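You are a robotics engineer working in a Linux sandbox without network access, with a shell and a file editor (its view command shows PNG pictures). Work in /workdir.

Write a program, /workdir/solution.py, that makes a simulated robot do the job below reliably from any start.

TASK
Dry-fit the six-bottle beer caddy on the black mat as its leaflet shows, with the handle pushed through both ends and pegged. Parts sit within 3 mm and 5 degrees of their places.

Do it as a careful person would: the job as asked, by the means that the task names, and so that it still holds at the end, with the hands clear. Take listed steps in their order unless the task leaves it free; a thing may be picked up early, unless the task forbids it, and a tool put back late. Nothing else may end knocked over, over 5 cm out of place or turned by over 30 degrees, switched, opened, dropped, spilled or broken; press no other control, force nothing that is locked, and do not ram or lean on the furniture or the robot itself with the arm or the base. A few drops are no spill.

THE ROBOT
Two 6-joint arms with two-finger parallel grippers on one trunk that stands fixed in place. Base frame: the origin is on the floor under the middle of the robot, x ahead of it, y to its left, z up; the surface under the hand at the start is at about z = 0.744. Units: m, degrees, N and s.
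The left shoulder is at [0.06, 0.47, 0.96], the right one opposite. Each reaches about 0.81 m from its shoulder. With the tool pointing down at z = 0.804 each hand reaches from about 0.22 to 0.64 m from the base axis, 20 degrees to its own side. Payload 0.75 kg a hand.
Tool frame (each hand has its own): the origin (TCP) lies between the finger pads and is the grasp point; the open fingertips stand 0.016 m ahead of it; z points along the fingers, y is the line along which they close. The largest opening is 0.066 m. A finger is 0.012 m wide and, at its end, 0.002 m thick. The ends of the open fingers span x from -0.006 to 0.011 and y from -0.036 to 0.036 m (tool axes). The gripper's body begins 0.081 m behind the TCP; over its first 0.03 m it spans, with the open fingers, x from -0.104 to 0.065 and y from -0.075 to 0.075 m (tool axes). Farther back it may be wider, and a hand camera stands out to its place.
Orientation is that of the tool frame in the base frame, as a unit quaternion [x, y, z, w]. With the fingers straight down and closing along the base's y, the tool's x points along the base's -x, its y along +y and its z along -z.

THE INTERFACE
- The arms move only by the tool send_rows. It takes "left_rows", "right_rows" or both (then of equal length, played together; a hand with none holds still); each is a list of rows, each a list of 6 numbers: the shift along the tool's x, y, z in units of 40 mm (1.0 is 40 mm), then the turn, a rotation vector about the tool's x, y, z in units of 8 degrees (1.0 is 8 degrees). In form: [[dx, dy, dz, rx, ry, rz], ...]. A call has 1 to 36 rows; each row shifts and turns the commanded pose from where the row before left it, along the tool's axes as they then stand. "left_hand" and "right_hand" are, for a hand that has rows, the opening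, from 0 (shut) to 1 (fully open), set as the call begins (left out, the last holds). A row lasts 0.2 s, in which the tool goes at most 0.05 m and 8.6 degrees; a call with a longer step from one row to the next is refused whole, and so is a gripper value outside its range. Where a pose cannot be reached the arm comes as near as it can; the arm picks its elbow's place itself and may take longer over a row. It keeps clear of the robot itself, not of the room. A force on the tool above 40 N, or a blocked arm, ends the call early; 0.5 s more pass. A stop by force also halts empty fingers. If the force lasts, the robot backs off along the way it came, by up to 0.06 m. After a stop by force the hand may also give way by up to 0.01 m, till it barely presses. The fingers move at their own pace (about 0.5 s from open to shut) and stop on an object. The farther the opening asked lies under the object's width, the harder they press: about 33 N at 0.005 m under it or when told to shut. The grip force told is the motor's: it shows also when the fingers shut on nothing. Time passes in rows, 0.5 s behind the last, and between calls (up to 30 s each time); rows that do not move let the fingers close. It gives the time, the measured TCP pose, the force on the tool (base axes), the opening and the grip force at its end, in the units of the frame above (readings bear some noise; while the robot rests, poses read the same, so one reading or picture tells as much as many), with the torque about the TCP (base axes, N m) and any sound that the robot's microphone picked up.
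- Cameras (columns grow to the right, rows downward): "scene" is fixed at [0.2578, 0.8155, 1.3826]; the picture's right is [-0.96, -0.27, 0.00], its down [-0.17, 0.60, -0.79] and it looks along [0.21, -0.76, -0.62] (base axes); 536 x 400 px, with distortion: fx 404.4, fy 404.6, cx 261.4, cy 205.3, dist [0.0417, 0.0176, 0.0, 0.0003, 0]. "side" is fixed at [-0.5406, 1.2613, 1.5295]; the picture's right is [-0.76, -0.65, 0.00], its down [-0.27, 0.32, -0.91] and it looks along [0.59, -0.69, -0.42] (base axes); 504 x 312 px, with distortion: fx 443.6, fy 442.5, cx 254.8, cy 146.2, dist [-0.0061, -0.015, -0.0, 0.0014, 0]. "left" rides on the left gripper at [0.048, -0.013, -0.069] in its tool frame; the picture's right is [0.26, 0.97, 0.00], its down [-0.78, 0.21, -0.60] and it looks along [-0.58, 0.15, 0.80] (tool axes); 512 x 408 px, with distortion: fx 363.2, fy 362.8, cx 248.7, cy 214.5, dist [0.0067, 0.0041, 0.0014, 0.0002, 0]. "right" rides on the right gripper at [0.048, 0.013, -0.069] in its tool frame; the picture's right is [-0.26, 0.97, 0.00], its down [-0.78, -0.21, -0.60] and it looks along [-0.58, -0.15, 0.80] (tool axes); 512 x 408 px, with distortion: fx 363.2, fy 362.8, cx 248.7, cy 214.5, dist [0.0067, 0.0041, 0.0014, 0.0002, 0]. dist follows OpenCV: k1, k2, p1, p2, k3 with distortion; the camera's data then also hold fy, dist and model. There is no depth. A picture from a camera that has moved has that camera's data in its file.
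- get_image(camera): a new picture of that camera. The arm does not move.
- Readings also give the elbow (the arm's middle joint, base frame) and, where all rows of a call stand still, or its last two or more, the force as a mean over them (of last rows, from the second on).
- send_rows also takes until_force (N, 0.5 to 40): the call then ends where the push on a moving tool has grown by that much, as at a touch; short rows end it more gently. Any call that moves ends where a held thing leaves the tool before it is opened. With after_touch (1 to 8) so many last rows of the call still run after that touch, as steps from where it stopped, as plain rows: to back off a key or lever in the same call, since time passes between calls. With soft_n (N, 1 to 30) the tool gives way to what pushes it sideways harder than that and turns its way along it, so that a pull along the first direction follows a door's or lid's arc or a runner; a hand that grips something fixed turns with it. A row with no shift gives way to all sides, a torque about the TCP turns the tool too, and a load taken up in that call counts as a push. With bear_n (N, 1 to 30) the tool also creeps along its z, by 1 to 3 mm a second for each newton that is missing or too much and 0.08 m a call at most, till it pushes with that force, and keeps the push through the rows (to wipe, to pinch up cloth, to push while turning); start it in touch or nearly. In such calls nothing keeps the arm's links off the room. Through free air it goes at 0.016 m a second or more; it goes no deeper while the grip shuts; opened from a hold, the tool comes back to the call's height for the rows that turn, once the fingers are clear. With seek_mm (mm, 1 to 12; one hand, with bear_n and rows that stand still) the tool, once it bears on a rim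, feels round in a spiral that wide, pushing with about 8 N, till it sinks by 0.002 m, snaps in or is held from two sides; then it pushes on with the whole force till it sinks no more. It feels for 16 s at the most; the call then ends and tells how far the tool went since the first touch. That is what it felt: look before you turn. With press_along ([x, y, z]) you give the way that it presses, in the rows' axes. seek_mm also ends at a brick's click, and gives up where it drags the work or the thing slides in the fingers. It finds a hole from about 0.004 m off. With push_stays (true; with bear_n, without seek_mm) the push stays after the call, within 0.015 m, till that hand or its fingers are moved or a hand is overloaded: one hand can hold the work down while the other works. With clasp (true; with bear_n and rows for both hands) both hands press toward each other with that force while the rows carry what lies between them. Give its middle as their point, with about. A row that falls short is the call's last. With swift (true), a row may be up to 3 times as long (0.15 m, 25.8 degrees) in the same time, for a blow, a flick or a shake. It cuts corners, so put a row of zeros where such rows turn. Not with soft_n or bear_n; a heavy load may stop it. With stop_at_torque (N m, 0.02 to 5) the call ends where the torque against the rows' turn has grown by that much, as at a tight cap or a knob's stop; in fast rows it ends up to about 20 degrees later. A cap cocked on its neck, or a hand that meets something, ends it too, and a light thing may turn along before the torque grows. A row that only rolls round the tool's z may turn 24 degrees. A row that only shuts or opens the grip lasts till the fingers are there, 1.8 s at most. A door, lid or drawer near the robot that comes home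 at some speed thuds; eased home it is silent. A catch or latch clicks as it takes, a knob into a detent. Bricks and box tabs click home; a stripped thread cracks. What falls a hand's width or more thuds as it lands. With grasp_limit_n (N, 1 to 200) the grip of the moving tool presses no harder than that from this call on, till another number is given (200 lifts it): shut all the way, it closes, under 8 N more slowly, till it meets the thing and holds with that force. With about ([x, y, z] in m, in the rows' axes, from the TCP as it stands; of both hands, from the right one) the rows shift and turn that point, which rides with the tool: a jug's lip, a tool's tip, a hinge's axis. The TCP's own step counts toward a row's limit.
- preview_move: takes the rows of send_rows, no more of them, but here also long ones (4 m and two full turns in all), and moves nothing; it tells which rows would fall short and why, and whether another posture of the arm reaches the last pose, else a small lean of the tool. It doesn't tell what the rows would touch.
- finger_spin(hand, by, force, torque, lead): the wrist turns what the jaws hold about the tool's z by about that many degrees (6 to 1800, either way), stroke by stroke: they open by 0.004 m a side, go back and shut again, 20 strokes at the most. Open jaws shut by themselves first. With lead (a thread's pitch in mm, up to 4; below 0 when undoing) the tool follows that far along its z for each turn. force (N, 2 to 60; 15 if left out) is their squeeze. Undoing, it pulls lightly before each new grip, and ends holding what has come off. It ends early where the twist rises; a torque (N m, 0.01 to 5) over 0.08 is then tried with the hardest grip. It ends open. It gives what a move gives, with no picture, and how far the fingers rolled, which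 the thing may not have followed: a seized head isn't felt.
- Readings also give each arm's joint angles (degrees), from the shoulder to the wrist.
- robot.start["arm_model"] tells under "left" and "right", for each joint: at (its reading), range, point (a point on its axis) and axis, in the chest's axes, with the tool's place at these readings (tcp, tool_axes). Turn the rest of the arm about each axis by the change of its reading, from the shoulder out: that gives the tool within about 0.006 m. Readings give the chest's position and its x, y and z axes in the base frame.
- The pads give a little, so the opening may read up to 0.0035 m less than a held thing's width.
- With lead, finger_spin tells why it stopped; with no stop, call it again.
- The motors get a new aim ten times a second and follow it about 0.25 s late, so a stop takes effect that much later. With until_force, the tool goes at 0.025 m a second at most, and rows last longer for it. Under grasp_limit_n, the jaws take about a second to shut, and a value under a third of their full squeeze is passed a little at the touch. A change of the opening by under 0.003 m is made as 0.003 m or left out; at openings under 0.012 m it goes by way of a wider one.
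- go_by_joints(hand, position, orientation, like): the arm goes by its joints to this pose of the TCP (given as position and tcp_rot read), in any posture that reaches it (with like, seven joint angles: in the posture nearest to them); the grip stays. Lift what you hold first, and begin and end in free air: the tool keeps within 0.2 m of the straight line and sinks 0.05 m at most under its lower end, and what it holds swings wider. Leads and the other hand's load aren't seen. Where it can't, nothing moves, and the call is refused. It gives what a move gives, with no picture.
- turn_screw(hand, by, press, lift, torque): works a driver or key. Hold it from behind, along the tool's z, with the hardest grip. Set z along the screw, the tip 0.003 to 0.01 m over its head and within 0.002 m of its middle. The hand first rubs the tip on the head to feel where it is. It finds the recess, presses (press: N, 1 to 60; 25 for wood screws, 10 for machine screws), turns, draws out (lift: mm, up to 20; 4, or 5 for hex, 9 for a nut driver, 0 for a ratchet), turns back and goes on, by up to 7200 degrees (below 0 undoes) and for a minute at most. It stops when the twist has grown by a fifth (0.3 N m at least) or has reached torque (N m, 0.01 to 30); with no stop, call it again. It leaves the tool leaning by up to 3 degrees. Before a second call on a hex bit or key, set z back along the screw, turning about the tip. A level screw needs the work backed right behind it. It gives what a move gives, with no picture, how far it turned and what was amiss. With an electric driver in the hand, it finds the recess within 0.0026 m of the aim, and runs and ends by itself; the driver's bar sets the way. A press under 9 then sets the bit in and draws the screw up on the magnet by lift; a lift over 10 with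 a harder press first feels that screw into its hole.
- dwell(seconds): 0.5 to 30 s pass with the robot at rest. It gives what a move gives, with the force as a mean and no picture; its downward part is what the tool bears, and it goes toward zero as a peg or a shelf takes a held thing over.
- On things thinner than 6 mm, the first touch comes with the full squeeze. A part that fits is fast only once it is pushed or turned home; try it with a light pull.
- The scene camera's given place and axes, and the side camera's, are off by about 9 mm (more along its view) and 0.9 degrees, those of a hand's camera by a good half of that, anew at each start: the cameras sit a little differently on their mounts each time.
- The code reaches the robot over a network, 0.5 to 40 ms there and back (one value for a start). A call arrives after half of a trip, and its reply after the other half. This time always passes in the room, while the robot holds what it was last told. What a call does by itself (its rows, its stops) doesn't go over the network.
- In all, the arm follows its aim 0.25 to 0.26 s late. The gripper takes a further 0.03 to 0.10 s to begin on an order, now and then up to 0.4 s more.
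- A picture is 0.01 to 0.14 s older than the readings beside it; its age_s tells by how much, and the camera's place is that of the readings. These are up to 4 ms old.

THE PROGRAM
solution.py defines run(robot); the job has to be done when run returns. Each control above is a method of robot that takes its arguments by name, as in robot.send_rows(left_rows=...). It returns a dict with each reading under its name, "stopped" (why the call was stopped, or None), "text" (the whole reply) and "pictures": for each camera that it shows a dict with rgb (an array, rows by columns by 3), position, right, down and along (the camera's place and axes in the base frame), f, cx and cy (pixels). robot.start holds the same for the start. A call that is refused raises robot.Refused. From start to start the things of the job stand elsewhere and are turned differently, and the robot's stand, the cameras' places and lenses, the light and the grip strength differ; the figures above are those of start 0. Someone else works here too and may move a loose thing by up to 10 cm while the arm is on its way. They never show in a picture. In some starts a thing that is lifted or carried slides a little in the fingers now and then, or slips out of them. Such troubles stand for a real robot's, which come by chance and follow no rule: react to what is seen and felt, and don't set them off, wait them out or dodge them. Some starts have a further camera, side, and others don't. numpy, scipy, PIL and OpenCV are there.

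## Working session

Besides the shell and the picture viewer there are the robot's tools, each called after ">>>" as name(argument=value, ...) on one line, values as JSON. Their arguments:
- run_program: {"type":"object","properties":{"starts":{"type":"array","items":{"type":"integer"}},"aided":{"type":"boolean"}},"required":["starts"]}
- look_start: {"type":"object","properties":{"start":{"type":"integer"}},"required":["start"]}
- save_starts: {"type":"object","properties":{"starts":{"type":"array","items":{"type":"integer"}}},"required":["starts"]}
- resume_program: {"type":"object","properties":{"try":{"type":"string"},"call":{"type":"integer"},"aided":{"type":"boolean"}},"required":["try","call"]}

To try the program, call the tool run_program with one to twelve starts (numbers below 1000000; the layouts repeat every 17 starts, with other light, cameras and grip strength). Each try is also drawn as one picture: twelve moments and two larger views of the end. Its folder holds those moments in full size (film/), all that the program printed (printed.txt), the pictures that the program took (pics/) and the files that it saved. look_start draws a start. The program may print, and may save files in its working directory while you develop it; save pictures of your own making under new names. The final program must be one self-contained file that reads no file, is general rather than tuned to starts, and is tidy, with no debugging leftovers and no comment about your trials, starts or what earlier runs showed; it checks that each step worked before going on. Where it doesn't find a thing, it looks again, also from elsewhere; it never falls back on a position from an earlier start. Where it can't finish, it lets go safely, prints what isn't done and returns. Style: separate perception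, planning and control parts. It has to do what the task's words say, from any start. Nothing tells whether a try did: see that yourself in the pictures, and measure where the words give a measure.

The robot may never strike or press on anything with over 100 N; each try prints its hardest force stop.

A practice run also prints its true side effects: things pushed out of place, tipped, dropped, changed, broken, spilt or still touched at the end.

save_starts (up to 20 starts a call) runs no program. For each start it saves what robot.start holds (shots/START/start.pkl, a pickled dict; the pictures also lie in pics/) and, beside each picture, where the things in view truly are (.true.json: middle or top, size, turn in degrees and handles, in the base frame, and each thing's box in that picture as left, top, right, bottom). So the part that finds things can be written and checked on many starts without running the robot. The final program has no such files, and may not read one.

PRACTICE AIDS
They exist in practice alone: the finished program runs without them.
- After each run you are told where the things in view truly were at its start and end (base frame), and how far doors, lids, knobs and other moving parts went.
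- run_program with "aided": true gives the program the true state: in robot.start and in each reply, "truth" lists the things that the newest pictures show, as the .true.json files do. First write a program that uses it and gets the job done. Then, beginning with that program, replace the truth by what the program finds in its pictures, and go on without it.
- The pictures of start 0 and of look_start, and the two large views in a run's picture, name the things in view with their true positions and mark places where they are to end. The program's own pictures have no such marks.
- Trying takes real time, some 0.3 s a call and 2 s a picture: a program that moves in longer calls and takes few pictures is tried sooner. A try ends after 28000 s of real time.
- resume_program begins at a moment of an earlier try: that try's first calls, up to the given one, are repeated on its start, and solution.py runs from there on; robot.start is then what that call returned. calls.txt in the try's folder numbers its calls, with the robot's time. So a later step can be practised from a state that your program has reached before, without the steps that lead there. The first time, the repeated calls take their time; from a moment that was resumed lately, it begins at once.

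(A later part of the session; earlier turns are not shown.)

```bash
cd /workdir && cat src/c_view.py src/d_belief.py
```

```text
# ---------------------------------------------------------------- perception: one picture

class Picture:
    """A camera picture with its lens, and what can be measured in it."""

    TURNS = 8

    def __init__(self, data):
        self.rgb = np.asarray(data["rgb"], np.float32)
        self.size = np.array(self.rgb.shape[1::-1])
        self.given = np.array([[data["f"], data.get("fy", data["f"])], [data["cx"], data["cy"]]], float)
        self.focal, self.centre = self.given
        self.dist = np.array(data.get("dist", np.zeros(5)), float)
        axes = np.c_[data["right"], data["down"], data["along"]]
        self.told = frame(Rotation.from_matrix(axes).as_matrix(), data["position"])
        self.smooth = cv2.GaussianBlur(self.rgb, (0, 0), 0.6)
        self.maps = {}

    def set_lens(self, errors):
        self.focal, self.centre = self.given[0] * (1 + errors[0]), self.given[1] + errors[1:]

    def project(self, points):
        """Pixels of points given in the camera's axes."""
        xy = np.clip(points[..., :2] / np.maximum(points[..., 2:], 1e-3), -2, 2)
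        x, y = xy[..., 0], xy[..., 1]
        k1, k2, p1, p2, k3 = self.dist
        r2 = x * x + y * y
        radial = 1 + np.minimum(r2, 1.2) * (k1 + np.minimum(r2, 1.2) * (k2 + np.minimum(r2, 1.2) * k3))
        u = x * radial + 2 * p1 * x * y + p2 * (r2 + 2 * x * x)
        v = y * radial + p1 * (r2 + 2 * y * y) + 2 * p2 * x * y
        return np.stack([u, v], -1) * self.focal + self.centre

    def rays(self, pixels):
        """Directions, in the camera's axes, in which pixels look."""
        ray = np.concatenate([(pixels - self.centre) / self.focal, np.ones_like(pixels[..., :1])], -1)
        for _ in range(4):
            ray[..., :2] += (pixels - self.project(ray)) / self.focal
        return ray

    def inside(self, pixels, margin=3):
        return np.all((pixels >= margin) & (pixels <= self.size - 1 - margin), -1)

    def flow(self, points):
        """How pixels move with points (camera's axes): n x 2 x 3."""
        out = np.zeros((len(points), 2, 3))
        out[:, 0, 0] = out[:, 1, 1] = 1
        out[:, :, 2] = -points[:, :2] / points[:, 2:]
        return out * self.focal[:, None] / points[:, 2, None, None]

    def sample(self, pixels, image=None):
        image = self.smooth if image is None else image
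        flat = pixels.reshape(-1, 2).astype(np.float32)
        flat = np.vstack([flat, np.zeros((-len(flat) % 256 + 256, 2), np.float32)]).reshape(-1, 256, 2)
        out = cv2.remap(image, flat, None, cv2.INTER_LINEAR, borderMode=cv2.BORDER_REPLICATE)
        out = out.reshape(flat.shape[0] * 256, -1)
        return out[:pixels.size // 2].reshape(*pixels.shape[:-1], out.shape[1])

    def steps(self, pixels, normals, lengths, reach):
        """Colour steps across short stretches of edge: offsets (n x k) and how telling each is."""
        across = np.arange(-reach - 2, reach + 2.01, 0.5)
        along = np.linspace(-0.4, 0.4, 7)[:, None] * lengths[:, None, None]
        tangents = normals[:, ::-1] * [1, -1]
        grid = (pixels[:, None, None] + along[..., None] * tangents[:, None, None]
                + across[:, None] * normals[:, None, None])
        colour = self.sample(grid).mean(1)
        rise = norm(colour[:, 2:] - colour[:, :-2])
        strength = rise / (12 + 0.25 * norm(colour[:, 1:-1]))
        a, b, c = rise[:, :-2], rise[:, 1:-1], rise[:, 2:]
        peak = np.where((b > a) & (b >= c), strength[:, 1:-1], 0)
        offset = across[2:-2] + 0.25 * (a - c) / np.minimum(a - 2 * b + c, -1e-6)
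        best = np.argsort(-peak, 1)[:, :max(3, int(reach * 0.7))]
        peak = np.take_along_axis(peak, best, 1)
        return np.take_along_axis(offset, best, 1), peak ** 2 / (peak ** 2 + 0.1 ** 2)

    def edge_maps(self, blur):
        """For each direction of a normal: how much more edge lies near a pixel than is usual there."""
        if "edges" not in self.maps:
            image = cv2.GaussianBlur(self.rgb, (0, 0), 0.9)
            gx, gy = (cv2.Sobel(image, -1, *d, scale=0.125) for d in ((1, 0), (0, 1)))
            xx, yy, xy = (cv2.GaussianBlur(np.sum(g, 2), (0, 0), 0.8) for g in (gx * gx, gy * gy, gx * gy))
            angle = 0.5 * np.arctan2(2 * xy, xx - yy)
            rise = np.sqrt(np.hypot(xx - yy, 2 * xy))
            pixels = np.dstack(np.meshgrid(*[np.arange(n, dtype=np.float32) for n in self.size]))
            step = np.dstack([np.cos(angle), np.sin(angle)])
            ridge = np.all([rise >= cv2.remap(rise, pixels + s * step, None, cv2.INTER_LINEAR) for s in (1, -1)], 0)
            strength = rise / (12 + 0.25 * norm(image))
            strength = ridge * strength ** 2 / (strength ** 2 + 0.09 ** 2)
            self.maps["edges"] = [
                (strength * np.exp((np.cos(2 * (angle - k * np.pi / self.TURNS)) - 1) * 7)).astype(np.float32)
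                for k in range(self.TURNS)]
        if blur not in self.maps:
            layers = []
            for layer in self.maps["edges"]:
                near = cv2.GaussianBlur(layer, (0, 0), blur) * blur * 2.3
                near = near / (0.7 + 0.3 * near)
                layers.append(np.pad(near - 0.7 * cv2.blur(near, (41, 41)), 1))
            self.maps[blur] = np.array(layers)
        return self.maps[blur]

    def lookup(self, maps, pixels, layers):
        """Values of the padded maps at pixels; nought outside the picture."""
        u = np.clip(pixels[..., 0] + 1.5, 0, self.size[0] + 1).astype(np.int32)
        v = np.clip(pixels[..., 1] + 1.5, 0, self.size[1] + 1).astype(np.int32)
        return maps.ravel()[(layers * maps.shape[1] + v) * maps.shape[2] + u]

    def layers(self, normals):
        return np.round(np.arctan2(normals[:, 1], normals[:, 0]) * self.TURNS / np.pi).astype(np.int32) % self.TURNS


class Stretches:
    """The short stretches of edge that solids show to a camera."""

    def __init__(self, picture, camera, solids, wanted, screens, spacing=12, margin=3):
        """solids: (shape, pose) pairs; wanted: whose edges to take; screens: boxes that also hide things."""
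        eye = camera[:3, 3]
        parts = [self.cut(picture, camera, index, *solids[index], spacing, margin) for index in wanted]
        self.owner, self.edge, self.point, self.pixel, self.normal, self.length, lift = (
            np.concatenate(column) for column in zip(*parts))
        probe = self.point + lift * 0.15 * MM
        back = unit(eye - probe)
        clear = np.isinf(screens.entry(eye, probe + back * 2 * MM))
        for index, (shape, pose) in enumerate(solids):
            rows = np.flatnonzero(clear & (norm(np.cross(back, apply(pose, shape.middle) - eye)) < shape.radius))
            if len(rows):
                ends = probe[rows] + back[rows] * np.where(self.owner[rows] == index, 0.4 * MM, 2 * MM)[:, None]
                clear[rows] = np.isinf(shape.entry(local(pose, eye), local(pose, ends)))
        self.keep(clear)

    @staticmethod
    def cut(picture, camera, index, shape, pose, spacing, margin):
        to_camera = inv(camera) @ pose
        sight = unit(local(pose, camera[:3, 3]) - shape.edges[:, :2].mean(1))
        facing = np.einsum("ij,ikj->ik", sight, shape.edges[:, 2:]) > 0
        outline = facing[:, 0] != facing[:, 1]
        edge = np.flatnonzero(np.where(shape.soft, outline, facing.any(1)))
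        a, b = (apply(to_camera, shape.edges[edge, k]) for k in (0, 1))
        front = np.maximum(a[:, 2], b[:, 2]) > 0.03
        edge, a, b = edge[front], a[front], b[front]
        cut = np.clip((0.02 - a[:, 2]) / np.where(a[:, 2] == b[:, 2], 1e-9, b[:, 2] - a[:, 2]), 0, 1)
        s0, s1 = np.where(a[:, 2] < 0.02, cut, 0), np.where(b[:, 2] < 0.02, cut, 1)
        p0, p1 = a + s0[:, None] * (b - a), a + s1[:, None] * (b - a)
        span = norm(p1[:, :2] / p1[:, 2:] - p0[:, :2] / p0[:, 2:]) * picture.focal[0]
        count = np.where(span > 3.5, np.ceil(span / spacing), 0).astype(int)
        row = np.repeat(np.arange(len(edge)), count)
        even = (np.arange(len(row)) - np.repeat(np.cumsum(count) - count, count) + 0.5) / count[row]
        true = even * p0[row, 2] / (even * p0[row, 2] + (1 - even) * p1[row, 2])
        point = p0[row] + true[:, None] * (p1 - p0)[row]
        pixel = picture.project(point)
        tangent = unit(picture.project(point + 1e-4 * unit(b - a)[row]) - pixel)
        ok = picture.inside(pixel, margin)
        row, edge = row[ok], edge[row[ok]]
        lift = unit(shape.edges[edge, 2] + shape.edges[edge, 3]) @ pose[:3, :3].T
        return (np.full(len(row), index), edge, apply(camera, point[ok]), pixel[ok],
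                tangent[ok, ::-1] * [1, -1], span[row] / count[row], lift)

    def __len__(self):
        return len(self.pixel)

    def add(self, **columns):
        vars(self).update(columns)

    def keep(self, mask):
        self.add(**{name: column[mask] for name, column in vars(self).items()})

    def crowded(self, within=2.5):
        """Marks stretches that run so close beside another that the picture merges them."""
        pairs = cKDTree(self.pixel).query_pairs(7, output_type="ndarray")
        i, j = pairs.T
        apart = np.abs(np.sum((self.pixel[j] - self.pixel[i]) * self.normal[i], 1))
        close = ((np.abs(np.sum(self.normal[i] * self.normal[j], 1)) > 0.96) & (apart < within) & (apart > 0.6))
        out = np.zeros(len(self.pixel), bool)
        out[pairs[close].ravel()] = True
        return out


# ---------------------------------------------------------------- perception: what is believed, and how surely

def spread(place, turn):
    """Standard deviations of a small step from those of its shift (mm) and turn (degrees)."""
    return np.r_[np.broadcast_to(place, 3) * MM, np.broadcast_to(turn, 3) * DEG]


class Belief:
    """One Kalman filter over the errors of everything that is estimated."""

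    def __init__(self):
        self.cov = np.zeros((0, 0))
        self.members = []

    def add(self, member, deviations):
        first = len(self.cov)
        self.cov = np.pad(self.cov, (0, len(deviations)))
        slot = slice(first, len(self.cov))
        self.cov[slot, slot] = np.diag(np.square(deviations))
        self.members.append(member)
        return slot

    def correct(self, step):
        for member in self.members:
            member.correct(step[member.slot])

    def save(self):
        return self.cov.copy(), [member.value.copy() for member in self.members]

    def restore(self, saved):
        self.cov = saved[0].copy()
        for member, value in zip(self.members, saved[1]):
            member.value = value.copy()

    def gain(self, rows, weights):
        """The columns that the rows touch, and the matrix that turns their weighted sum into a correction."""
        used = np.flatnonzero(np.any(rows != 0, 0))
        info = (rows[:, used].T * weights) @ rows[:, used]
        return used, info, self.cov[:, used] @ np.linalg.inv(np.eye(len(used)) + info @ self.cov[np.ix_(used, used)])

    def narrowed(self, rows, weights):
        """The covariance after measurements with these rows and weights."""
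        used, info, gain = self.gain(rows, weights)
        cov = self.cov - gain @ info @ self.cov[used]
        return (cov + cov.T) / 2

    def measure(self, rows, misses, deviations):
        weights = 1 / np.square(deviations)
        used, _, gain = self.gain(rows, weights)
        self.correct(gain @ (rows[:, used].T @ (weights * misses)))
        self.cov = self.narrowed(rows, weights)


class Lens:
    """The errors of a camera's focal length (as a share) and of its centre (pixels)."""

    def __init__(self, belief):
        self.value = np.zeros(3)
        self.slot = belief.add(self, [0.008, 2.0, 2.0])

    def correct(self, step):
        self.value = self.value + step


class Frame:
    """Something rigid. Its value is its pose in its parent's axes."""

    def __init__(self, belief, parent, value, deviations):
        self.belief, self.parent, self.value = belief, parent, value
        self.slot = belief.add(self, deviations)

    def correct(self, step):
        self.value = self.value @ twist(step)

    @property
    def pose(self):
        return self.value if self.parent is None else self.parent.pose @ self.value

    def motion(self):
        """How each error moves this frame: rows of shift and turn about the base's origin."""
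        out = np.zeros((6, len(self.belief.cov))) if self.parent is None else self.parent.motion()
        out[:, self.slot] = adjoint(self.pose)
        return out

    def against(self, other, at):
        """How each error moves this frame against another, in the axes of the pose 'at'."""
        return adjoint(inv(at)) @ (self.motion() - other.motion())

    def doubt(self, other, at=None):
        """Standard deviations of this frame's place and turn against another."""
        rows = self.against(other, self.pose if at is None else at)
        return np.sqrt(np.abs(np.sum(rows @ self.belief.cov * rows, 1)))

    def attach(self, parent):
        """From now on this frame moves with another parent."""
        change = np.eye(len(self.belief.cov))
        change[self.slot] = self.against(parent, self.pose)
        self.belief.cov = change @ self.belief.cov @ change.T
        self.parent, self.value = parent, inv(parent.pose) @ self.pose

    def disturb(self, deviations, at=None):
        """Adds doubt, given in the axes of the pose 'at'."""
        carry = np.eye(6) if at is None else adjoint(inv(self.pose) @ at)
        self.belief.cov[self.slot, self.slot] += carry * np.square(deviations) @ carry.T

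    def reset(self, pose, deviations):
        """Forgets what was known: the frame is at about this pose."""
        self.value = inv(self.parent.pose) @ pose
        self.belief.cov[self.slot] = self.belief.cov[:, self.slot] = 0
        self.disturb(deviations)

    def constrain(self, other, at, misses, deviations):
        """Takes in that this frame has to move by the misses against another, where the deviation is finite."""
        known = np.isfinite(deviations)
        self.belief.measure(self.against(other, at)[known], np.asarray(misses)[known], deviations[known])


class Body(Frame):
    """A solid in the scene. A part also has a kind."""

    def __init__(self, belief, parent, value, deviations, shape, kind=None):
        super().__init__(belief, parent, value, deviations)
        self.shape, self.kind = shape, kind
        self.lost = False

    @property
    def root(self):
        """The frame with which this one stands or moves."""
        if self.kind is FLOOR or isinstance(self.parent, Hand):
            return self
        return self.parent

    @property
    def boxes(self):
        return self.shape.boxes.at(self.pose)


class Hand(Frame):
    """A tool frame. Its value is a wobble on top of the joints' readings, offsets and give under load."""

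    WOBBLE, PLAY = spread(0.7, 0.12), np.array([0.12, 0.15, 0.15, 0.25, 0.25, 0.25]) * DEG

    class Joints:
        def __init__(self, belief, linkage):
            self.belief, self.linkage, self.value = belief, linkage, np.zeros(18)
            self.slot = belief.add(self, np.r_[np.array([0.8, 1.0, 1.2, 2, 2, 2]) * DEG, Hand.PLAY,
                                               np.array([0, 0.1, 0.15, 0.5, 0.5, 0.5]) * DEG])
            self.read = np.zeros(6)

        def correct(self, step):
            self.value = self.value + step

        def mix(self, read):
            return np.hstack([np.eye(6), np.eye(6), np.diag(self.linkage.loads(read))])

        def true(self, read):
            return read + self.mix(read) @ self.value

        def state(self):
            key = (self.read.tobytes(), self.value.tobytes())
            if getattr(self, "key", None) != key:
                q = self.true(self.read)
                self.key, self.known = key, (q, self.linkage.tool(q), self.linkage.screws(q) @ self.mix(self.read))
            return self.known

        @property
        def pose(self):
            return self.state()[1]

        def motion(self):
            out = np.zeros((6, len(self.belief.cov)))
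            out[:, self.slot] = self.state()[2]
            return out

    def __init__(self, belief, name):
        self.name, self.linkage = name, Linkage(name)
        super().__init__(belief, Hand.Joints(belief, self.linkage), np.eye(4), self.WOBBLE)
        self.opening = FULL_OPEN

    @property
    def q(self):
        """The joint angles that the arm truly has."""
        return self.parent.state()[0]

    def reading_for(self, q):
        """What the joints read when the tool is truly where the angles q put it."""
        q = self.linkage.joints(self.linkage.tool(q) @ inv(self.value))
        return q - (self.parent.true(q) - q)

    def follow(self, reply):
        """Takes in a reading. The farther the arm has moved, the less its old wobble tells."""
        read = np.delete(reply[self.name + "_joint angles"], 2) * DEG
        tool = self.linkage.tool(read)
        told = frame(Rotation.from_quat(reply[self.name + "_tcp_rot"]).as_matrix(), reply[self.name + "_position"])
        rows = np.vstack([adjoint(inv(tool)) @ self.linkage.screws(read) / spread(0.06, 0.035)[:, None], np.eye(6) / (0.03 * DEG)])
        read = read + np.linalg.lstsq(rows, np.r_[gap(tool, told) / spread(0.06, 0.035), np.zeros(6)], rcond=None)[0]
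        travel = max(norm(read - self.parent.read) - 0.15 * DEG, 0)
        self.parent.read, self.opening = read, max(reply[self.name + "_gripper_width"], 0)
        self.forget(np.exp(-travel / 0.6))

    def forget(self, kept):
        play = np.arange(6, 12) + self.parent.slot.start
        index, cov = np.r_[play, self.slot], self.belief.cov
        cov[index] *= kept
        cov[:, index] *= kept
        cov[index, index] += (1 - kept ** 2) * np.r_[self.PLAY, self.WOBBLE] ** 2
        self.parent.value[6:12] *= kept
        self.value = blend(np.eye(4), self.value, kept)

    def fingers(self):
        return [(shape, self.pose @ shift(y=side * self.opening / 2)) for side, shape in FINGERS.items()]


class Camera(Frame):
    def __init__(self, belief, parent, value):
        super().__init__(belief, parent, value, spread((6, 6, 10), 0.7) if parent is None else spread((3, 3, 8), 0.55))
        self.lens = Lens(belief)


class World:
    """The robot, the bench and the parts, as far as they are known."""

    def __init__(self, start):
        self.belief = Belief()
        self.hands = {name: Hand(self.belief, name) for name in HANDS}
        self.follow(start)
        self.cameras, self.pictures = {}, {name: Picture(data) for name, data in start["pictures"].items()}
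        for name, picture in self.pictures.items():
            hand = self.hands.get(name)
            self.cameras[name] = Camera(self.belief, hand, inv(hand.pose) @ picture.told if hand else picture.told)
        self.bench, self.bodies = None, []

    def follow(self, reply):
        for hand in self.hands.values():
            hand.follow(reply)

    def furnish(self, bench):
        """Expects the racks, and the parts in them, on a bench at about this pose."""
        self.bench = Frame(self.belief, None, bench, spread((10, 10, 3), (0.15, 0.15, 1)))
        self.mat = Body(self.belief, self.bench, np.eye(4), spread((5, 5, 0.2), (0.02, 0.02, 2)), MAT)
        self.bodies = [Body(self.belief, self.bench, np.eye(4), spread((1, 1, 0.3), 0.05), shape) for shape in RACKS]
        self.bodies.append(self.mat)
        for kind, pose, play in RACKED:
            part = Body(self.belief, self.bench, pose, spread(0.3, 0.2), kind.shape, kind)
            part.disturb(spread((*play[:2], 0), (0, 0, play[2])))
            self.bodies.append(part)
        for _ in PEG.places:
            self.bodies.append(Body(self.belief, self.bench, np.eye(4), spread(1, 1), PEG.shape, PEG))
            self.bodies[-1].lost = True
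        self.floor = self.parts(FLOOR)[0]

    def parts(self, kind=None):
        return [body for body in self.bodies if body.kind and kind in (None, body.kind)]

    def present(self):
        return [body for body in self.bodies if not body.lost]

    def held(self, hand):
        return next((body for body in self.bodies if body.parent is hand), None)

    def other(self, hand):
        return next(each for each in self.hands.values() if each is not hand)

    def slack(self, body):
        """How much room a body is given beyond its outline."""
        return 4 * MM if body.kind is PEG and body.parent is self.bench else 0.0
```

```bash
cd /workdir && cat src/e_track.py src/g_space.py src/k_drive.py
```

```text
# ---------------------------------------------------------------- perception: matching edges

class Evidence:
    """How much edge (pixels) of a body a picture should show, and which share of it is there beyond chance.

    Both are given for all edges, and then for those that tell the body's place along each of its axes."""

    def __init__(self, amount=np.zeros(4), found=np.zeros(4)):
        self.amount, self.found = amount, found
        self.support = found / np.maximum(amount, 1e-6)

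    def __add__(self, other):
        return Evidence(self.amount + other.amount, self.found + other.found)

    @property
    def margin(self):
        return self.found - 0.25 * self.amount

    @property
    def against(self):
        return self.margin[0] < -12 or np.any(self.found[1:] - 0.15 * self.amount[1:] < -4)


class Sighting:
    """One picture, set against what the world is believed to be."""

    def __init__(self, world, name, picture):
        self.world, self.belief, self.picture, self.name = world, world.belief, picture, name
        self.camera = world.cameras[name]
        self.rng = np.random.default_rng(0)
        self.play = {body: self.belief.cov[body.slot, body.slot].copy() for body in world.bodies}
        self.evidence = {}

    def solids(self):
        """What can be seen: (frame, shape, pose) of the bodies and the fingers, and the boxes of the arms."""
        solids = [(body, body.shape, body.pose) for body in self.world.present()]
        screens = []
        for hand in self.world.hands.values():
            solids += [(hand, shape, pose) for shape, pose in hand.fingers()]
            if hand is not self.camera.parent:
                screens += [hand.linkage.hand(hand.opening).at(hand.pose), hand.linkage.links(hand.q)]
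        return solids, Boxes.join(screens)

    def stretches(self, frames, firm=None, spacing=12, margin=3):
        """The visible edges of some frames, with how each error moves their pixels.

        Firm edges are those that the body's own play leaves in place; firm=None takes all."""
        lens, picture, eye = self.camera.lens, self.picture, self.camera.pose
        picture.set_lens(lens.value)
        solids, screens = self.solids()
        wanted = [k for k, solid in enumerate(solids) if solid[0] in frames]
        seen = Stretches(picture, eye, [solid[1:] for solid in solids], wanted, screens, spacing, margin)
        pull = picture.flow(local(eye, seen.point)) @ eye[:3, :3].T
        pull = np.concatenate([pull, np.cross(seen.point[:, None], pull)], 2)
        flow, own = np.zeros((len(pull), 2, len(self.belief.cov))), self.camera.motion()
        still, axis = np.ones(len(pull), bool), np.ones((len(pull), 4))
        for k in np.unique(seen.owner):
            body, mine = solids[k][0], seen.owner == k
            flow[mine] = pull[mine] @ (body.motion() - own)
            rows = np.einsum("ni,nij->nj", seen.normal[mine], pull[mine]) @ adjoint(body.pose)
            axis[mine, 1:] = unit(rows[:, :3]) ** 2
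            if body in self.play and body.root is not body:
                still[mine] = np.sum(rows @ self.play[body] * rows, 1) < 2.0 ** 2
        flow[:, :, lens.slot] = np.dstack([seen.pixel - picture.centre, np.tile(np.eye(2), (len(pull), 1, 1))])
        seen.add(flow=flow, rows=np.einsum("ni,nij->nj", seen.normal, flow), firm=still, axis=axis,
                 edge=seen.edge + 1000 * seen.owner, owner=np.array([frames.index(solids[k][0]) for k in seen.owner], int))
        if firm is not None:
            seen.keep(still == firm)
        return seen

    def worth(self, seen, trust=1.0):
        """The weight of each stretch: those of one edge share its bias."""
        trust = trust * np.minimum(seen.length / 10, 1) * np.where(seen.crowded(), 0.15, 1)
        _, edge = np.unique(seen.edge, return_inverse=True)
        scale = self.picture.focal[0] / norm(seen.point - self.camera.pose[:3, 3])
        bias = 0.3 ** 2 + (0.2 * MM * scale) ** 2
        return trust / (0.4 ** 2 + bias * np.bincount(edge, trust)[edge] / 2)

    def search(self, frames, firm, start, blur):
        """The correction that lays the edges best on those of the picture; None if there is no need to search."""
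        seen = self.stretches(frames, firm, spacing=20, margin=-25 if blur > 3 else 0)
        if len(seen) < 2:
            return None
        seen.keep(self.rng.permutation(len(seen))[:220])
        used = np.flatnonzero(np.any(seen.flow != 0, (0, 1)))
        values, vectors = np.linalg.eigh(self.belief.cov[np.ix_(used, used)])
        whiten = vectors[:, values > 1e-14] / np.sqrt(values[values > 1e-14])
        root = self.belief.cov[:, used] @ whiten
        moves = seen.flow.reshape(-1, len(root)) @ root
        _, sizes, modes = np.linalg.svd(moves / np.sqrt(len(seen)), full_matrices=False)
        count = min(np.sum(sizes > 1.0), 7)
        if count == 0:
            return None
        sizes, modes = sizes[:count], modes[:count]
        now, moves = modes @ whiten.T @ start[used], (modes @ moves.T).astype(np.float32)
        maps, layers = self.picture.edge_maps(blur), self.picture.layers(seen.normal)
        weights, pixels = (seen.length / 20).astype(np.float32), seen.pixel.astype(np.float32)

        def score(steps):
            shifted = pixels + (steps.astype(np.float32) @ moves).reshape(len(steps), -1, 2)
            return self.picture.lookup(maps, shifted, layers) @ weights - 0.15 * np.sum((steps + now) ** 2, 1)

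        width = np.ones(count) * 1.3 if blur > 3 else np.minimum(1.2, 3 / sizes)
        number = int(np.clip(150 * np.prod(np.maximum(width * sizes / blur, 1)), 600, 20000))
        steps = self.rng.normal(size=(number, count)) * width * self.rng.uniform(0.3, 1.2, (number, 1))
        for jitter in (1.2, 0.8, 0.5, 0.3):
            best = steps[np.argsort(-score(steps))[:50]]
            noise = self.rng.normal(size=(1000, count)) * np.minimum(jitter * blur / sizes, 0.4)
            steps = np.vstack([best, np.repeat(best, 20, 0) + noise])
        return start + root @ (steps[np.argmax(score(steps))] @ modes)

    def solve(self, seen, start, sigma):
        """The correction that fits the stretches to the steps that lie about sigma from them."""
        likely = seen.strength * np.exp(-0.5 * ((seen.offset - seen.moved[:, None]) / sigma) ** 2)
        total = likely.sum(1)
        misses = np.sum(likely * seen.offset, 1) / np.maximum(total, 1e-9)
        seen.add(weight=self.worth(seen, total / (total + 0.08)) / max(sigma, 1) ** 2)
        used, _, gain = self.belief.gain(seen.rows, seen.weight)
        step = gain @ (seen.rows[:, used].T @ (seen.weight * (misses + seen.rows @ start)))
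        seen.add(moved=seen.rows @ (step - start))
        return step

    def probe(self, frames, firm=None):
        """The stretches, with the colour steps that lie across them."""
        seen = self.stretches(frames, firm)
        offset, strength = self.picture.steps(seen.pixel, seen.normal, seen.length, 8)
        seen.add(offset=offset, strength=strength, moved=np.zeros(len(seen)))
        return seen

    @staticmethod
    def weigh(seen, count):
        """The evidence for each of the frames."""
        near = np.abs(seen.offset - seen.moved[:, None])
        hit = np.max(seen.strength * np.exp(-0.5 * (near / 1.0) ** 2), 1, initial=0)
        chance = np.sum(seen.strength * ((near > 2.5) & (near < 8)), 1) * 0.2
        amounts = [seen.axis.T * seen.length * (seen.owner == k) for k in range(count)]
        return [Evidence(amount.sum(1), amount @ (hit - chance)) for amount in amounts]

    def lay(self, frames, firm=None):
        """Fits the frames' edges to the picture, and keeps the result as far as the picture bears it out."""
        saved, step = self.belief.save(), np.zeros(len(self.belief.cov))

        def move_to(new):
            self.belief.restore(saved)
            self.belief.correct(new)
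            return new

        searched = False
        for blur in (4, 2.5):
            found = self.search(frames, firm, step, blur)
            if found is not None:
                step, searched = move_to(found), True
        for sigmas in ((2.5, 2, 1.5), (1.5, 1.1, 0.9)):
            seen, start = self.probe(frames, firm), step
            if len(seen) < 2:
                move_to(0 * step)
                return False
            for sigma in sigmas:
                step = self.solve(seen, start, sigma)
            move_to(step)
        for k, evidence in enumerate(self.weigh(seen, len(frames))):
            doubted = evidence.margin < (np.array([10, 5, 5, 5]) if searched and len(frames) == 1 else -3)
            seen.keep((seen.owner != k) | np.all(seen.axis[:, doubted] < 0.3, 1))
        if len(seen) < 2 or sum(self.weigh(seen, len(frames)), Evidence()).margin[0] < (10 if searched else 0):
            move_to(0 * step)
            return False
        move_to(self.solve(seen, start, 0.8))
        self.belief.cov = self.belief.narrowed(seen.rows, seen.weight)
        return True

    def absorb(self):
        """Takes in the edges that stand firmly together, and the loose ones body by body, the plainest first."""
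        bodies = self.world.present()
        seen = self.stretches(bodies, spacing=25, margin=-10)
        firm, loose = (np.bincount(seen.owner, seen.length * mask, len(bodies)) for mask in (seen.firm, ~seen.firm))
        groups = [(amount / 2, [body], False) for body, amount in zip(bodies, loose)]
        for root in {body.root: None for body in bodies}:
            family = [k for k, body in enumerate(bodies) if body.root is root and firm[k] > 0]
            groups.append((firm[family].sum(), [bodies[k] for k in family], True))
        for amount, frames, still in sorted(groups, key=lambda group: -group[0]):
            if amount > 10:
                self.lay(frames, still)
        self.assess()

    def assess(self):
        bodies = self.world.present()
        self.evidence = dict(zip(bodies, self.weigh(self.probe(bodies), len(bodies))))
        self.eye = self.camera.pose

    def regain(self, body, deviations, at=None):
        """Looks for a body that is not where it was thought to be, within so much of there."""
        saved, before = self.belief.save(), self.evidence[body]
        body.disturb(deviations, at)
        if self.lay([body]):
            after = self.weigh(self.probe([body]), 1)[0]
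            if after.support[0] > 0.35 and not after.against and after.margin.sum() > max(before.margin.sum(), 0) + 20:
                self.assess()
                return True
        self.belief.restore(saved)
        return False


# ---------------------------------------------------------------- planning: free space and ways through it

class Trouble(Exception):
    """A step did not work out."""


class Space:
    """What one arm, with what it carries, has to keep clear of."""

    SWEEP = np.array([0.65, 0.65, 0.5, 0.22, 0.3, 0.16])  # about how far each joint moves the hand, m per radian
    SAFE = 25 * MM

    def __init__(self, world, hand, opening=None, load=None, ignored=(), others=None):
        """load: (part, its pose in the tool's axes); others: boxes in the place of the other arm."""
        self.linkage = hand.linkage
        self.gripper = hand.linkage.hand(hand.opening if opening is None else opening)
        self.load = load and load[0].shape.boxes.at(load[1])
        self.sweep = self.SWEEP + (norm(self.load.poses[:, :3, 3]) + norm(self.load.halves)).max() * 0.6 if load else self.SWEEP
        ignored = [*ignored, load and load[0]]
        things = [body.boxes.grown(world.slack(body)) for body in world.present() if body not in ignored]
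        bench = Boxes.join([TABLE, SURROUNDINGS.grown(5 * MM)]).at(world.bench.pose)
        self.obstacles = Boxes.join([TRUNK, bench, *things, *([self.arm_of(world.other(hand))] if others is None else others)])

    @staticmethod
    def arm_of(hand, q=None, opening=None, margin=8 * MM):
        q = hand.q if q is None else q
        gripper = hand.linkage.hand(hand.opening if opening is None else opening)
        return Boxes.join([hand.linkage.links(q).grown(margin), gripper.at(hand.linkage.tool(q)).grown(margin)])

    def clearance(self, q, enough=SAFE):
        """The least gap that the arm and its load keep; -1 beyond the joints' limits."""
        upper, fore, wrist, tool = self.linkage.frames(q)
        upper, fore, wrist = (boxes.at(pose) for boxes, pose in zip(Linkage.LINKS, (upper, fore, wrist)))
        carried = Boxes.join([self.gripper, self.load] if self.load else [self.gripper]).at(tool)
        out = np.minimum(Boxes.join([fore, wrist, carried]).clearance(self.obstacles, enough), carried.clearance(upper, enough))
        if self.load:
            out = np.minimum(out, self.load.at(tool).clearance(fore, enough))
        return np.where(self.linkage.leeway(q) < 0, -1, out)

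    def reach(self, tools, enough=SAFE):
        """For rows of tool poses that follow each other: the joint angles, and the least clearance of each row."""
        q = self.linkage.joints(tools)
        good = np.all(self.linkage.leeway(q) > 0, -1) & np.all(np.abs(np.diff(q, axis=-2)) < 40 * DEG, (-1, -2))
        clear = np.full(good.shape, -1.0)
        if good.any():
            clear[good] = self.clearance(q[good], enough).min(-1)
        return q, clear

    def length(self, a, b):
        return norm((b - a) * self.sweep)

    def route(self, start, goal):
        """Corners of a free way in joint space. Near its ends the way may be as narrow as they are."""
        ends = np.array([start, goal])
        floors = np.minimum(self.clearance(ends), self.SAFE)
        if floors[1] < 0:
            raise Trouble("the goal is not free")
        floors = floors - 0.3 * np.abs(floors) - 0.2 * MM
        rng = np.random.default_rng(0)

        def free_part(a, b):
            """The last free point on the line from a to b."""
            line = np.linspace(a, b, int(self.length(a, b) / 0.012) + 2)[1:]
            needed = np.minimum((floors + 0.12 * self.length(line[:, None], ends)).min(1), self.SAFE)
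            for first in range(0, len(line), 24):
                blocked = np.flatnonzero(self.clearance(line[first:first + 24]) < needed[first:first + 24])
                if len(blocked):
                    return line[first + blocked[0] - 3] if first + blocked[0] >= 3 else a
            return b

        def joined(a, b):
            return np.array_equal(free_part(a, b), b)

        def escape(end):
            """A point up from an end, or back along its fingers."""
            tool = self.linkage.tool(end)
            away = unit(rng.uniform(0, 1) * EZ - rng.uniform(0, 1) * tool[:3, 2] + rng.normal(0, 0.25, 3))
            return self.linkage.joints(moved(tool, away * rng.uniform(0.03, 0.2)))

        if joined(start, goal):
            return [start, goal]
        trees = [[(end, None)] for end in ends]

        def grow(tree, aim):
            near = int(np.argmin(self.length(np.array([node for node, _ in tree]), aim)))
            new = free_part(tree[near][0], aim)
            if not np.array_equal(new, tree[near][0]):
                tree.append((new, near))
            return np.array_equal(new, aim)

        def branch(tree):
            nodes, k = [], len(tree) - 1
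            while k is not None:
                nodes.append(tree[k][0])
                k = tree[k][1]
            return nodes

        for turn in range(1500):
            side = turn % 2
            if turn < 8 or rng.random() < 0.4:
                aim = escape(trees[side][rng.integers(len(trees[side]))][0])
            else:
                aim = start + (goal - start) * rng.random() + rng.normal(0, min(0.25 + turn / 150, 1), 6) * [0.6, 0.6, 0.6, 1, 1, 1]
            size = len(trees[side])
            grow(trees[side], np.clip(aim, *(self.linkage.LIMITS + [0.01, -0.01]).T))
            if len(trees[side]) > size and grow(trees[1 - side], trees[side][-1][0]):
                return self.shortened(branch(trees[0])[::-1] + branch(trees[1])[1:], joined, rng)
        raise Trouble("no free way was found")

    def shortened(self, corners, joined, rng):
        for turn in range(16):
            k = 0
            while turn % 5 == 0 and k < len(corners) - 2:
                if joined(corners[k], corners[k + 2]):
                    del corners[k + 1]
                else:
                    k += 1
            if len(corners) > 2:
                k = rng.integers(1, len(corners) - 1)
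                cut = corners[k] + (corners[k + rng.choice([-1, 1])] - corners[k]) * rng.uniform(0.2, 0.7)
                if joined(corners[k - 1], cut) and joined(cut, corners[k + 1]):
                    corners[k] = cut
        return corners

    def paced(self, corners):
        """Joint angles for each row along a way: slowly where it is narrow, with a rest at each corner."""
        rows = []
        for a, b in zip(corners, corners[1:]):
            line = np.linspace(a, b, int(self.length(a, b) / 0.01) + 3)
            tools = self.linkage.tool(line)
            pace = np.clip(self.clearance(line, 0.05)[1:] * 0.9, 0.012, 0.044)
            turned = norm(rotvec(inv(tools[:-1]) @ tools[1:]))
            time_at = np.r_[0, np.cumsum(np.maximum(norm(np.diff(tools[:, :3, 3], axis=0)) / pace, turned / (8 * DEG)) + 1e-6)]
            shares = np.interp(np.linspace(0, time_at[-1], int(time_at[-1]) + 2)[1:], time_at, np.linspace(0, 1, len(line)))
            rows += [a + (b - a) * share for share in (*shares, 1)]
        return np.array(rows)


# ---------------------------------------------------------------- control: moving the soft arms

class Lead:
    """How far each joint's command has to run ahead of the joint: friction against its way, and sag."""

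    def __init__(self, linkage):
        self.linkage = linkage
        self.value = np.array([[0.2, 0, 0], [0.85, -0.06, 0], [0.45, 0, 0], [0.15, 0, 0], [0.2, 0, 0], [0.2, 0, 0]]) * DEG
        self.cov = np.array([np.diag(np.square(sd)) for sd in np.array(
            [[0.1, 0, 0.05], [0.3, 0.05, 0.2], [0.2, 0.08, 0.2], [0.1, 0.4, 0.1], [0.1, 0.4, 0.1], [0.1, 0, 0.1]]) * DEG])
        self.way = np.zeros(6)

    def terms(self, q, way):
        return np.c_[way, self.linkage.loads(q), np.ones(6)]

    def at(self, q, way):
        return np.sum(self.terms(q, way) * self.value, 1)

    def learn(self, q, way, lead, joints):
        for j, terms in zip(np.flatnonzero(joints), self.terms(q, way)[joints]):
            self.cov[j] += np.diag(np.square([0.02 * DEG, 0, 0.02 * DEG]))
            gain = self.cov[j] @ terms / (terms @ self.cov[j] @ terms + (0.12 * DEG) ** 2)
            self.value[j] += gain * np.clip(lead[j] - terms @ self.value[j], -0.5 * DEG, 0.5 * DEG)
            self.cov[j] -= np.outer(gain, terms @ self.cov[j])


class Drive:
    """Moves one arm so that its tool truly gets to where it is sent."""

    def __init__(self, robot, world, hand):
        self.robot, self.world, self.hand, self.linkage = robot, world, hand, hand.linkage
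        self.lead = Lead(hand.linkage)
        self.aim = self.linkage.tool(hand.parent.read)
        self.synced = False

    def sync(self):
        """Sets the commanded pose outright, since rows only tell changes to it."""
        self.aim = self.linkage.tool(self.hand.parent.read + self.lead.at(self.hand.parent.read, np.zeros(6)))
        reply = self.robot.go_by_joints(hand=self.hand.name, position=self.aim[:3, 3].tolist(),
                                        orientation=Rotation.from_matrix(self.aim[:3, :3]).as_quat().tolist(),
                                        like=np.insert(self.hand.parent.read / DEG, 2, 0).tolist())
        self.world.follow(reply)
        self.synced = True

    def send(self, aims, opening=None, **options):
        """Plays rows through commanded poses."""
        rows = []
        for aim in aims:
            step = gap(self.aim, aim)
            count = int(max(norm(step[:3]) / 0.049, norm(step[3:]) / (8.5 * DEG))) + 1
            for k in range(count):
                pose = blend(self.aim, aim, 1 / (count - k))
                rows.append((gap(self.aim, pose) / spread(40, 8)).tolist())
                self.aim = pose
        if opening is not None:
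            options[self.hand.name + "_hand"] = float(np.clip(opening / FULL_OPEN, 0, 1))
        for first in range(0, len(rows), 36):
            reply = self.robot.send_rows(**{self.hand.name + "_rows": rows[first:first + 36]}, **options)
            self.world.follow(reply)
            if reply["stopped"]:
                self.aim, self.synced = self.linkage.tool(self.hand.parent.read), False
                raise Trouble(f"the {self.hand.name} arm was stopped: {reply['stopped']}")

    def play(self, path, free=True):
        """Leads the joints through true angles, one set for each row."""
        begin = last = self.hand.parent.read
        command, way, aims = self.linkage.joints(self.aim), self.lead.way, []
        travelled = np.zeros(6)
        for q in path:
            read = self.hand.reading_for(q)
            moving = np.abs(read - last) > 0.035 * DEG
            turned = moving & (np.sign(read - last) != way)
            travelled = np.where(turned, 0, travelled) + np.abs(read - last) * moving
            way, last = np.where(moving, np.sign(read - last), way), np.where(moving, read, last)
            command = np.where(moving, read + self.lead.at(read, way), command)
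            aims.append(self.linkage.tool(command))
        self.lead.way = way
        self.send(aims)
        read = self.hand.parent.read
        if free and self.synced:
            self.lead.learn(read, way, command - read, (travelled > 0.1 * DEG) & (np.abs(read - begin) > 0.1 * DEG))

    def travel(self, space, goal):
        """Goes through free air to the joint angles."""
        if not self.synced and space.clearance(self.hand.q) >= space.SAFE:
            self.sync()
        self.play(space.paced(space.route(self.hand.q, goal)))

    def glide(self, poses, pace=0.008, free=True):
        """Goes in straight lines through tool poses, by so much in each row."""
        line, last = [], self.hand.pose
        for pose in poses:
            step = gap(last, pose)
            count = int(max(norm(step[:3]), norm(step[3:]) * 0.15) / pace) + 1
            line += [blend(last, pose, (k + 1) / count) for k in range(count)]
            last = pose
        self.play(self.linkage.joints(np.array(line + line[-1:])), free)

    def grip(self, opening, **options):
        self.send([self.aim], opening, **options)
```

```bash
cd /workdir && cat dev/lib.py dev/ex4.py dev/t2.py build.py mont.py; ls runs runs/007_start2 v start0 start0/pics
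```

```text
import sys,json,glob,pickle,os
for f in sorted(glob.glob('/workdir/src/*.py')): exec(compile(open(f).read(),f,'exec'))
np.set_printoptions(precision=3,suppress=True,linewidth=170)
def loaddata(f):
    f=f[:-4] if f.endswith('.png') else f
    d=json.load(open(f+'.json'));d['rgb']=cv2.imread(f+'.png')[...,::-1].copy();return d
def draw(pic,st,wt=None,s=1):
    im=cv2.resize(pic.rgb[...,::-1].astype(np.uint8),None,fx=s,fy=s,interpolation=cv2.INTER_CUBIC)
    for i in range(len(st.pixel)):
        t=st.normal[i,::-1]*[1,-1]*st.length[i]*0.3;c=(0,255,0) if wt is None or wt[i]>0.3 else (255,0,255)
        a,b=[tuple(np.round((((st.pixel[i]+k*t)+0.5)*s-0.5)*16).astype(int)) for k in(1,-1)]
        cv2.line(im,a,b,c,1,cv2.LINE_AA,4)
    return im
def wire(im,pic,cam,boxes,col=(0,255,255),s=1):
    C=np.array(np.meshgrid([-1,1],[-1,1],[-1,1],indexing='ij')).reshape(3,-1).T
    for T,h in zip(boxes.poses,boxes.halves):
        P=apply(T,C*h)
        for i in range(8):
            for b in (1,2,4):
                if i&b: continue
                L=local(cam,np.linspace(P[i],P[i|b],30));L=L[(L[:,2]>0.02)&(np.abs(L[:,:2]).max(1)<1.2*L[:,2])]
                if len(L)>1: cv2.polylines(im,[np.round((pic.project(L)+.5)*s*16-8).astype(np.int32)],False,col,1,cv2.LINE_AA,4)
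    return im
def sheet(ims,cols,out):
    H=max(i.shape[0] for i in ims);W=max(i.shape[1] for i in ims);c=np.zeros((-(-len(ims)//cols)*H,cols*W,3),np.uint8)
    for k,i in enumerate(ims): c[k//cols*H:k//cols*H+i.shape[0],k%cols*W:k%cols*W+i.shape[1]]=i
    cv2.imwrite(out,c)
import pickle
np.set_printoptions(precision=2,suppress=True,linewidth=170)
class Rec:
    def __init__(s,robot): s.robot=robot;s.start=robot.start;s.log=[('start',{},robot.start)];s.Refused=robot.Refused
    def __getattr__(s,n):
        def f(**k):
            t=time.time();r=getattr(s.robot,n)(**k);s.log.append((n,k,r));s.last=r;s.dt=time.time()-t;return r
        return f
def ori(yaw=0,pitch=0,roll=0): return Rotation.from_euler('ZYX',[yaw,-pitch,roll],degrees=True).as_matrix()@np.diag([-1.,1,-1])
def run(robot):
    import os
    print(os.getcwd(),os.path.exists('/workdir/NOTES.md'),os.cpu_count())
    R=Rec(robot);W=World(robot.start);W.furnish(shift(.552,-.002,.74));out=[]
    for h in HANDS: Sighting(W,h,W.pictures[h]).lay([W.hands[h]])
    for h in ('scene',*HANDS): Sighting(W,h,W.pictures[h]).absorb()
    D={h:Drive(R,W,W.hands[h]) for h in HANDS}
    def st(h,T=None):
        H=W.hands[h];q=H.parent.read;c=H.linkage.joints(D[h].aim)
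        print(h,'%.1fs'%R.dt,(q/DEG).round(0),'lead',(c-q)/DEG,D[h].lead.way.astype(int),'err',None if T is None else np.r_[(H.pose[:3,3]-T[:3,3])/MM,norm(gap(T,H.pose)[3:])/DEG].round(1),'F',R.last[h+'_contact_force'])
        out.append((h,q,c,D[h].lead.way.copy()))
    try:
        for h in HANDS: D[h].sync();st(h);print(R.last['text'][:200] if h=='left' else '')
        h='left';D[h].travel(Space(W,W.hands[h]),W.hands[h].linkage.joints(frame(ori(0,10),(.3,.38,1.05))));st(h)
        h='right';H=W.hands[h];rng=np.random.default_rng(1)
        for k in range(8):
            while True:
                T=frame(ori(rng.uniform(-90,120),rng.uniform(0,70),rng.uniform(-20,20)),rng.uniform([.35,-.2,.86],[.6,.05,1.05]));q=H.linkage.joints(T);S=Space(W,H)
                if S.clearance(q)>=0.02: break
            D[h].travel(S,q);st(h,T)
            for i in range(2): D[h].glide([T]);st(h,T)
            T=moved(T,(0,0,-.008));D[h].glide([T],.002);st(h,T)
            T=moved(T,(0,0,.008));D[h].glide([T],.004);st(h,T)
        print(D[h].lead.value/DEG)
        # stretched arm
        for x in (.615,.625,.63,.633):
            T=frame(ori(90,52,0),(x,-.125,.90));q=H.linkage.joints(T)
            D[h].travel(Space(W,H),q);st(h,T)
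            for dz in (-.02,.02):
                T=moved(T,(0,0,dz));D[h].glide([T],.004);st(h,T)
    except Exception as e:
        import traceback;traceback.print_exc();print(R.last['text'])
    pickle.dump(out,open('lead.pkl','wb'))
exec(open('dev/lib.py').read())
log=pickle.load(open('runs/004_start4/log.pkl','rb'))
W=World(log[0][3]);W.furnish(shift(.552,-.002,.74));ims=[]
def nm(b): return b.name if isinstance(b,Hand) else b.kind.name[:5] if b.kind else 'fix'
def rep(s): print('    ',' '.join('%s %d/%.2f%s'%(nm(b),e.amount[0],e.support[0],'!'+str(e.margin.round()) if e.against else '') for b,e in s.evidence.items() if e.amount[0]>50))
def show(S,label):
    rep(S);st=S.stretches(W.present()+[W.hands[h] for h in HANDS]);im=draw(S.picture,st);cv2.putText(im,label,(4,16),0,.5,(0,255,255));ims.append(im)
for h in HANDS:
    S=Sighting(W,h,W.pictures[h]);c=W.cameras[h];v0=c.value.copy();print(S.lay([W.hands[h]]));print(h,gap(v0,c.value)/spread(1,1),c.lens.value)
for h in ('scene',*HANDS):
    S=Sighting(W,h,Picture(log[0][3]['pictures'][h]));print(h);S.absorb();show(S,h)
for i,e in enumerate(log[1:]):
    if e[0]=='move': W.follow(e[3]);continue
    t=time.time();S=Sighting(W,e[1],Picture(e[3]['pictures'][e[1]]));print(i,e[1]);S.absorb();print('   t %.2f'%(time.time()-t));show(S,str(i))
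for h in HANDS: print(h,W.hands[h].parent.value.reshape(3,6)/DEG,W.cameras[h].lens.value)
print(W.bench.pose)
for b in W.present(): print(nm(b),(inv(W.bench.pose)@b.pose)[:3,3]*1000,heading(b.value)/DEG,b.doubt(W.bench)/spread(1,1))
sheet(ims[:16],4,'v/a.png');sheet(ims[16:],4,'v/b.png')
# build.py [dev files...] -> solution.py
import sys,glob
src=''.join(open(f).read().rstrip('\n')+'\n' for f in sorted(glob.glob('src/*.py')))
if __name__=='__main__':
    for f in sys.argv[1:]: src+='\n\n'+open(f).read()
    open('solution.py','w').write(src);print(len(src.splitlines()),'lines')
import sys,cv2,numpy as np,os
# mont.py out cols scale files...
out=sys.argv[1];cols=int(sys.argv[2]);s=float(sys.argv[3]);fs=sys.argv[4:]
ims=[]
for f in fs:
    im=cv2.imread(f); im=cv2.resize(im,None,fx=s,fy=s,interpolation=cv2.INTER_CUBIC if s>1 else cv2.INTER_AREA)
    cv2.putText(im,os.path.basename(f)[:-4],(4,16),0,0.55,(0,255,0),1); ims.append(im)
H=max(i.shape[0] for i in ims);W=max(i.shape[1] for i in ims)
rows=-(-len(ims)//cols); c=np.zeros((rows*H,cols*W,3),np.uint8)
for k,i in enumerate(ims): c[k//cols*H:k//cols*H+i.shape[0],k%cols*W:k%cols*W+i.shape[1]]=i
cv2.imwrite(out,c)
runs:
002_start4
003_start0
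004_start4
005_start4
006_start4
007_start2

runs/007_start2:
calls.txt
film
film.png
lead.pkl
pics
printed.txt
solution.py

start0:
pics

start0/pics:
000_left.json
000_left.png
000_right.json
000_right.png
000_scene.json
000_scene.png
000_side.json
000_side.png

v:
a.png
b.png
ba_004_left.png
ba_007_left.png
ba_010_left.png
ba_025_left.png
ba_028_left.png
ba_032_left.png
ba_035_left.png
ba_037_left.png
ba_040_left.png
ba_043_left.png
ba_045_left.png
ba_048_left.png
ba_051_right.png
ba_054_right.png
ba_056_right.png
ba_059_right.png
ba_061_right.png
ba_064_right.png
ba_066_right.png
ba_068_right.png
ba_071_right.png
ba_073_right.png
ba_076_right.png
c.png
g1.png
g2.png
g3.png
g4.png
g5.png
g6.png
sc0.png
sc1.png
sc2.png
```

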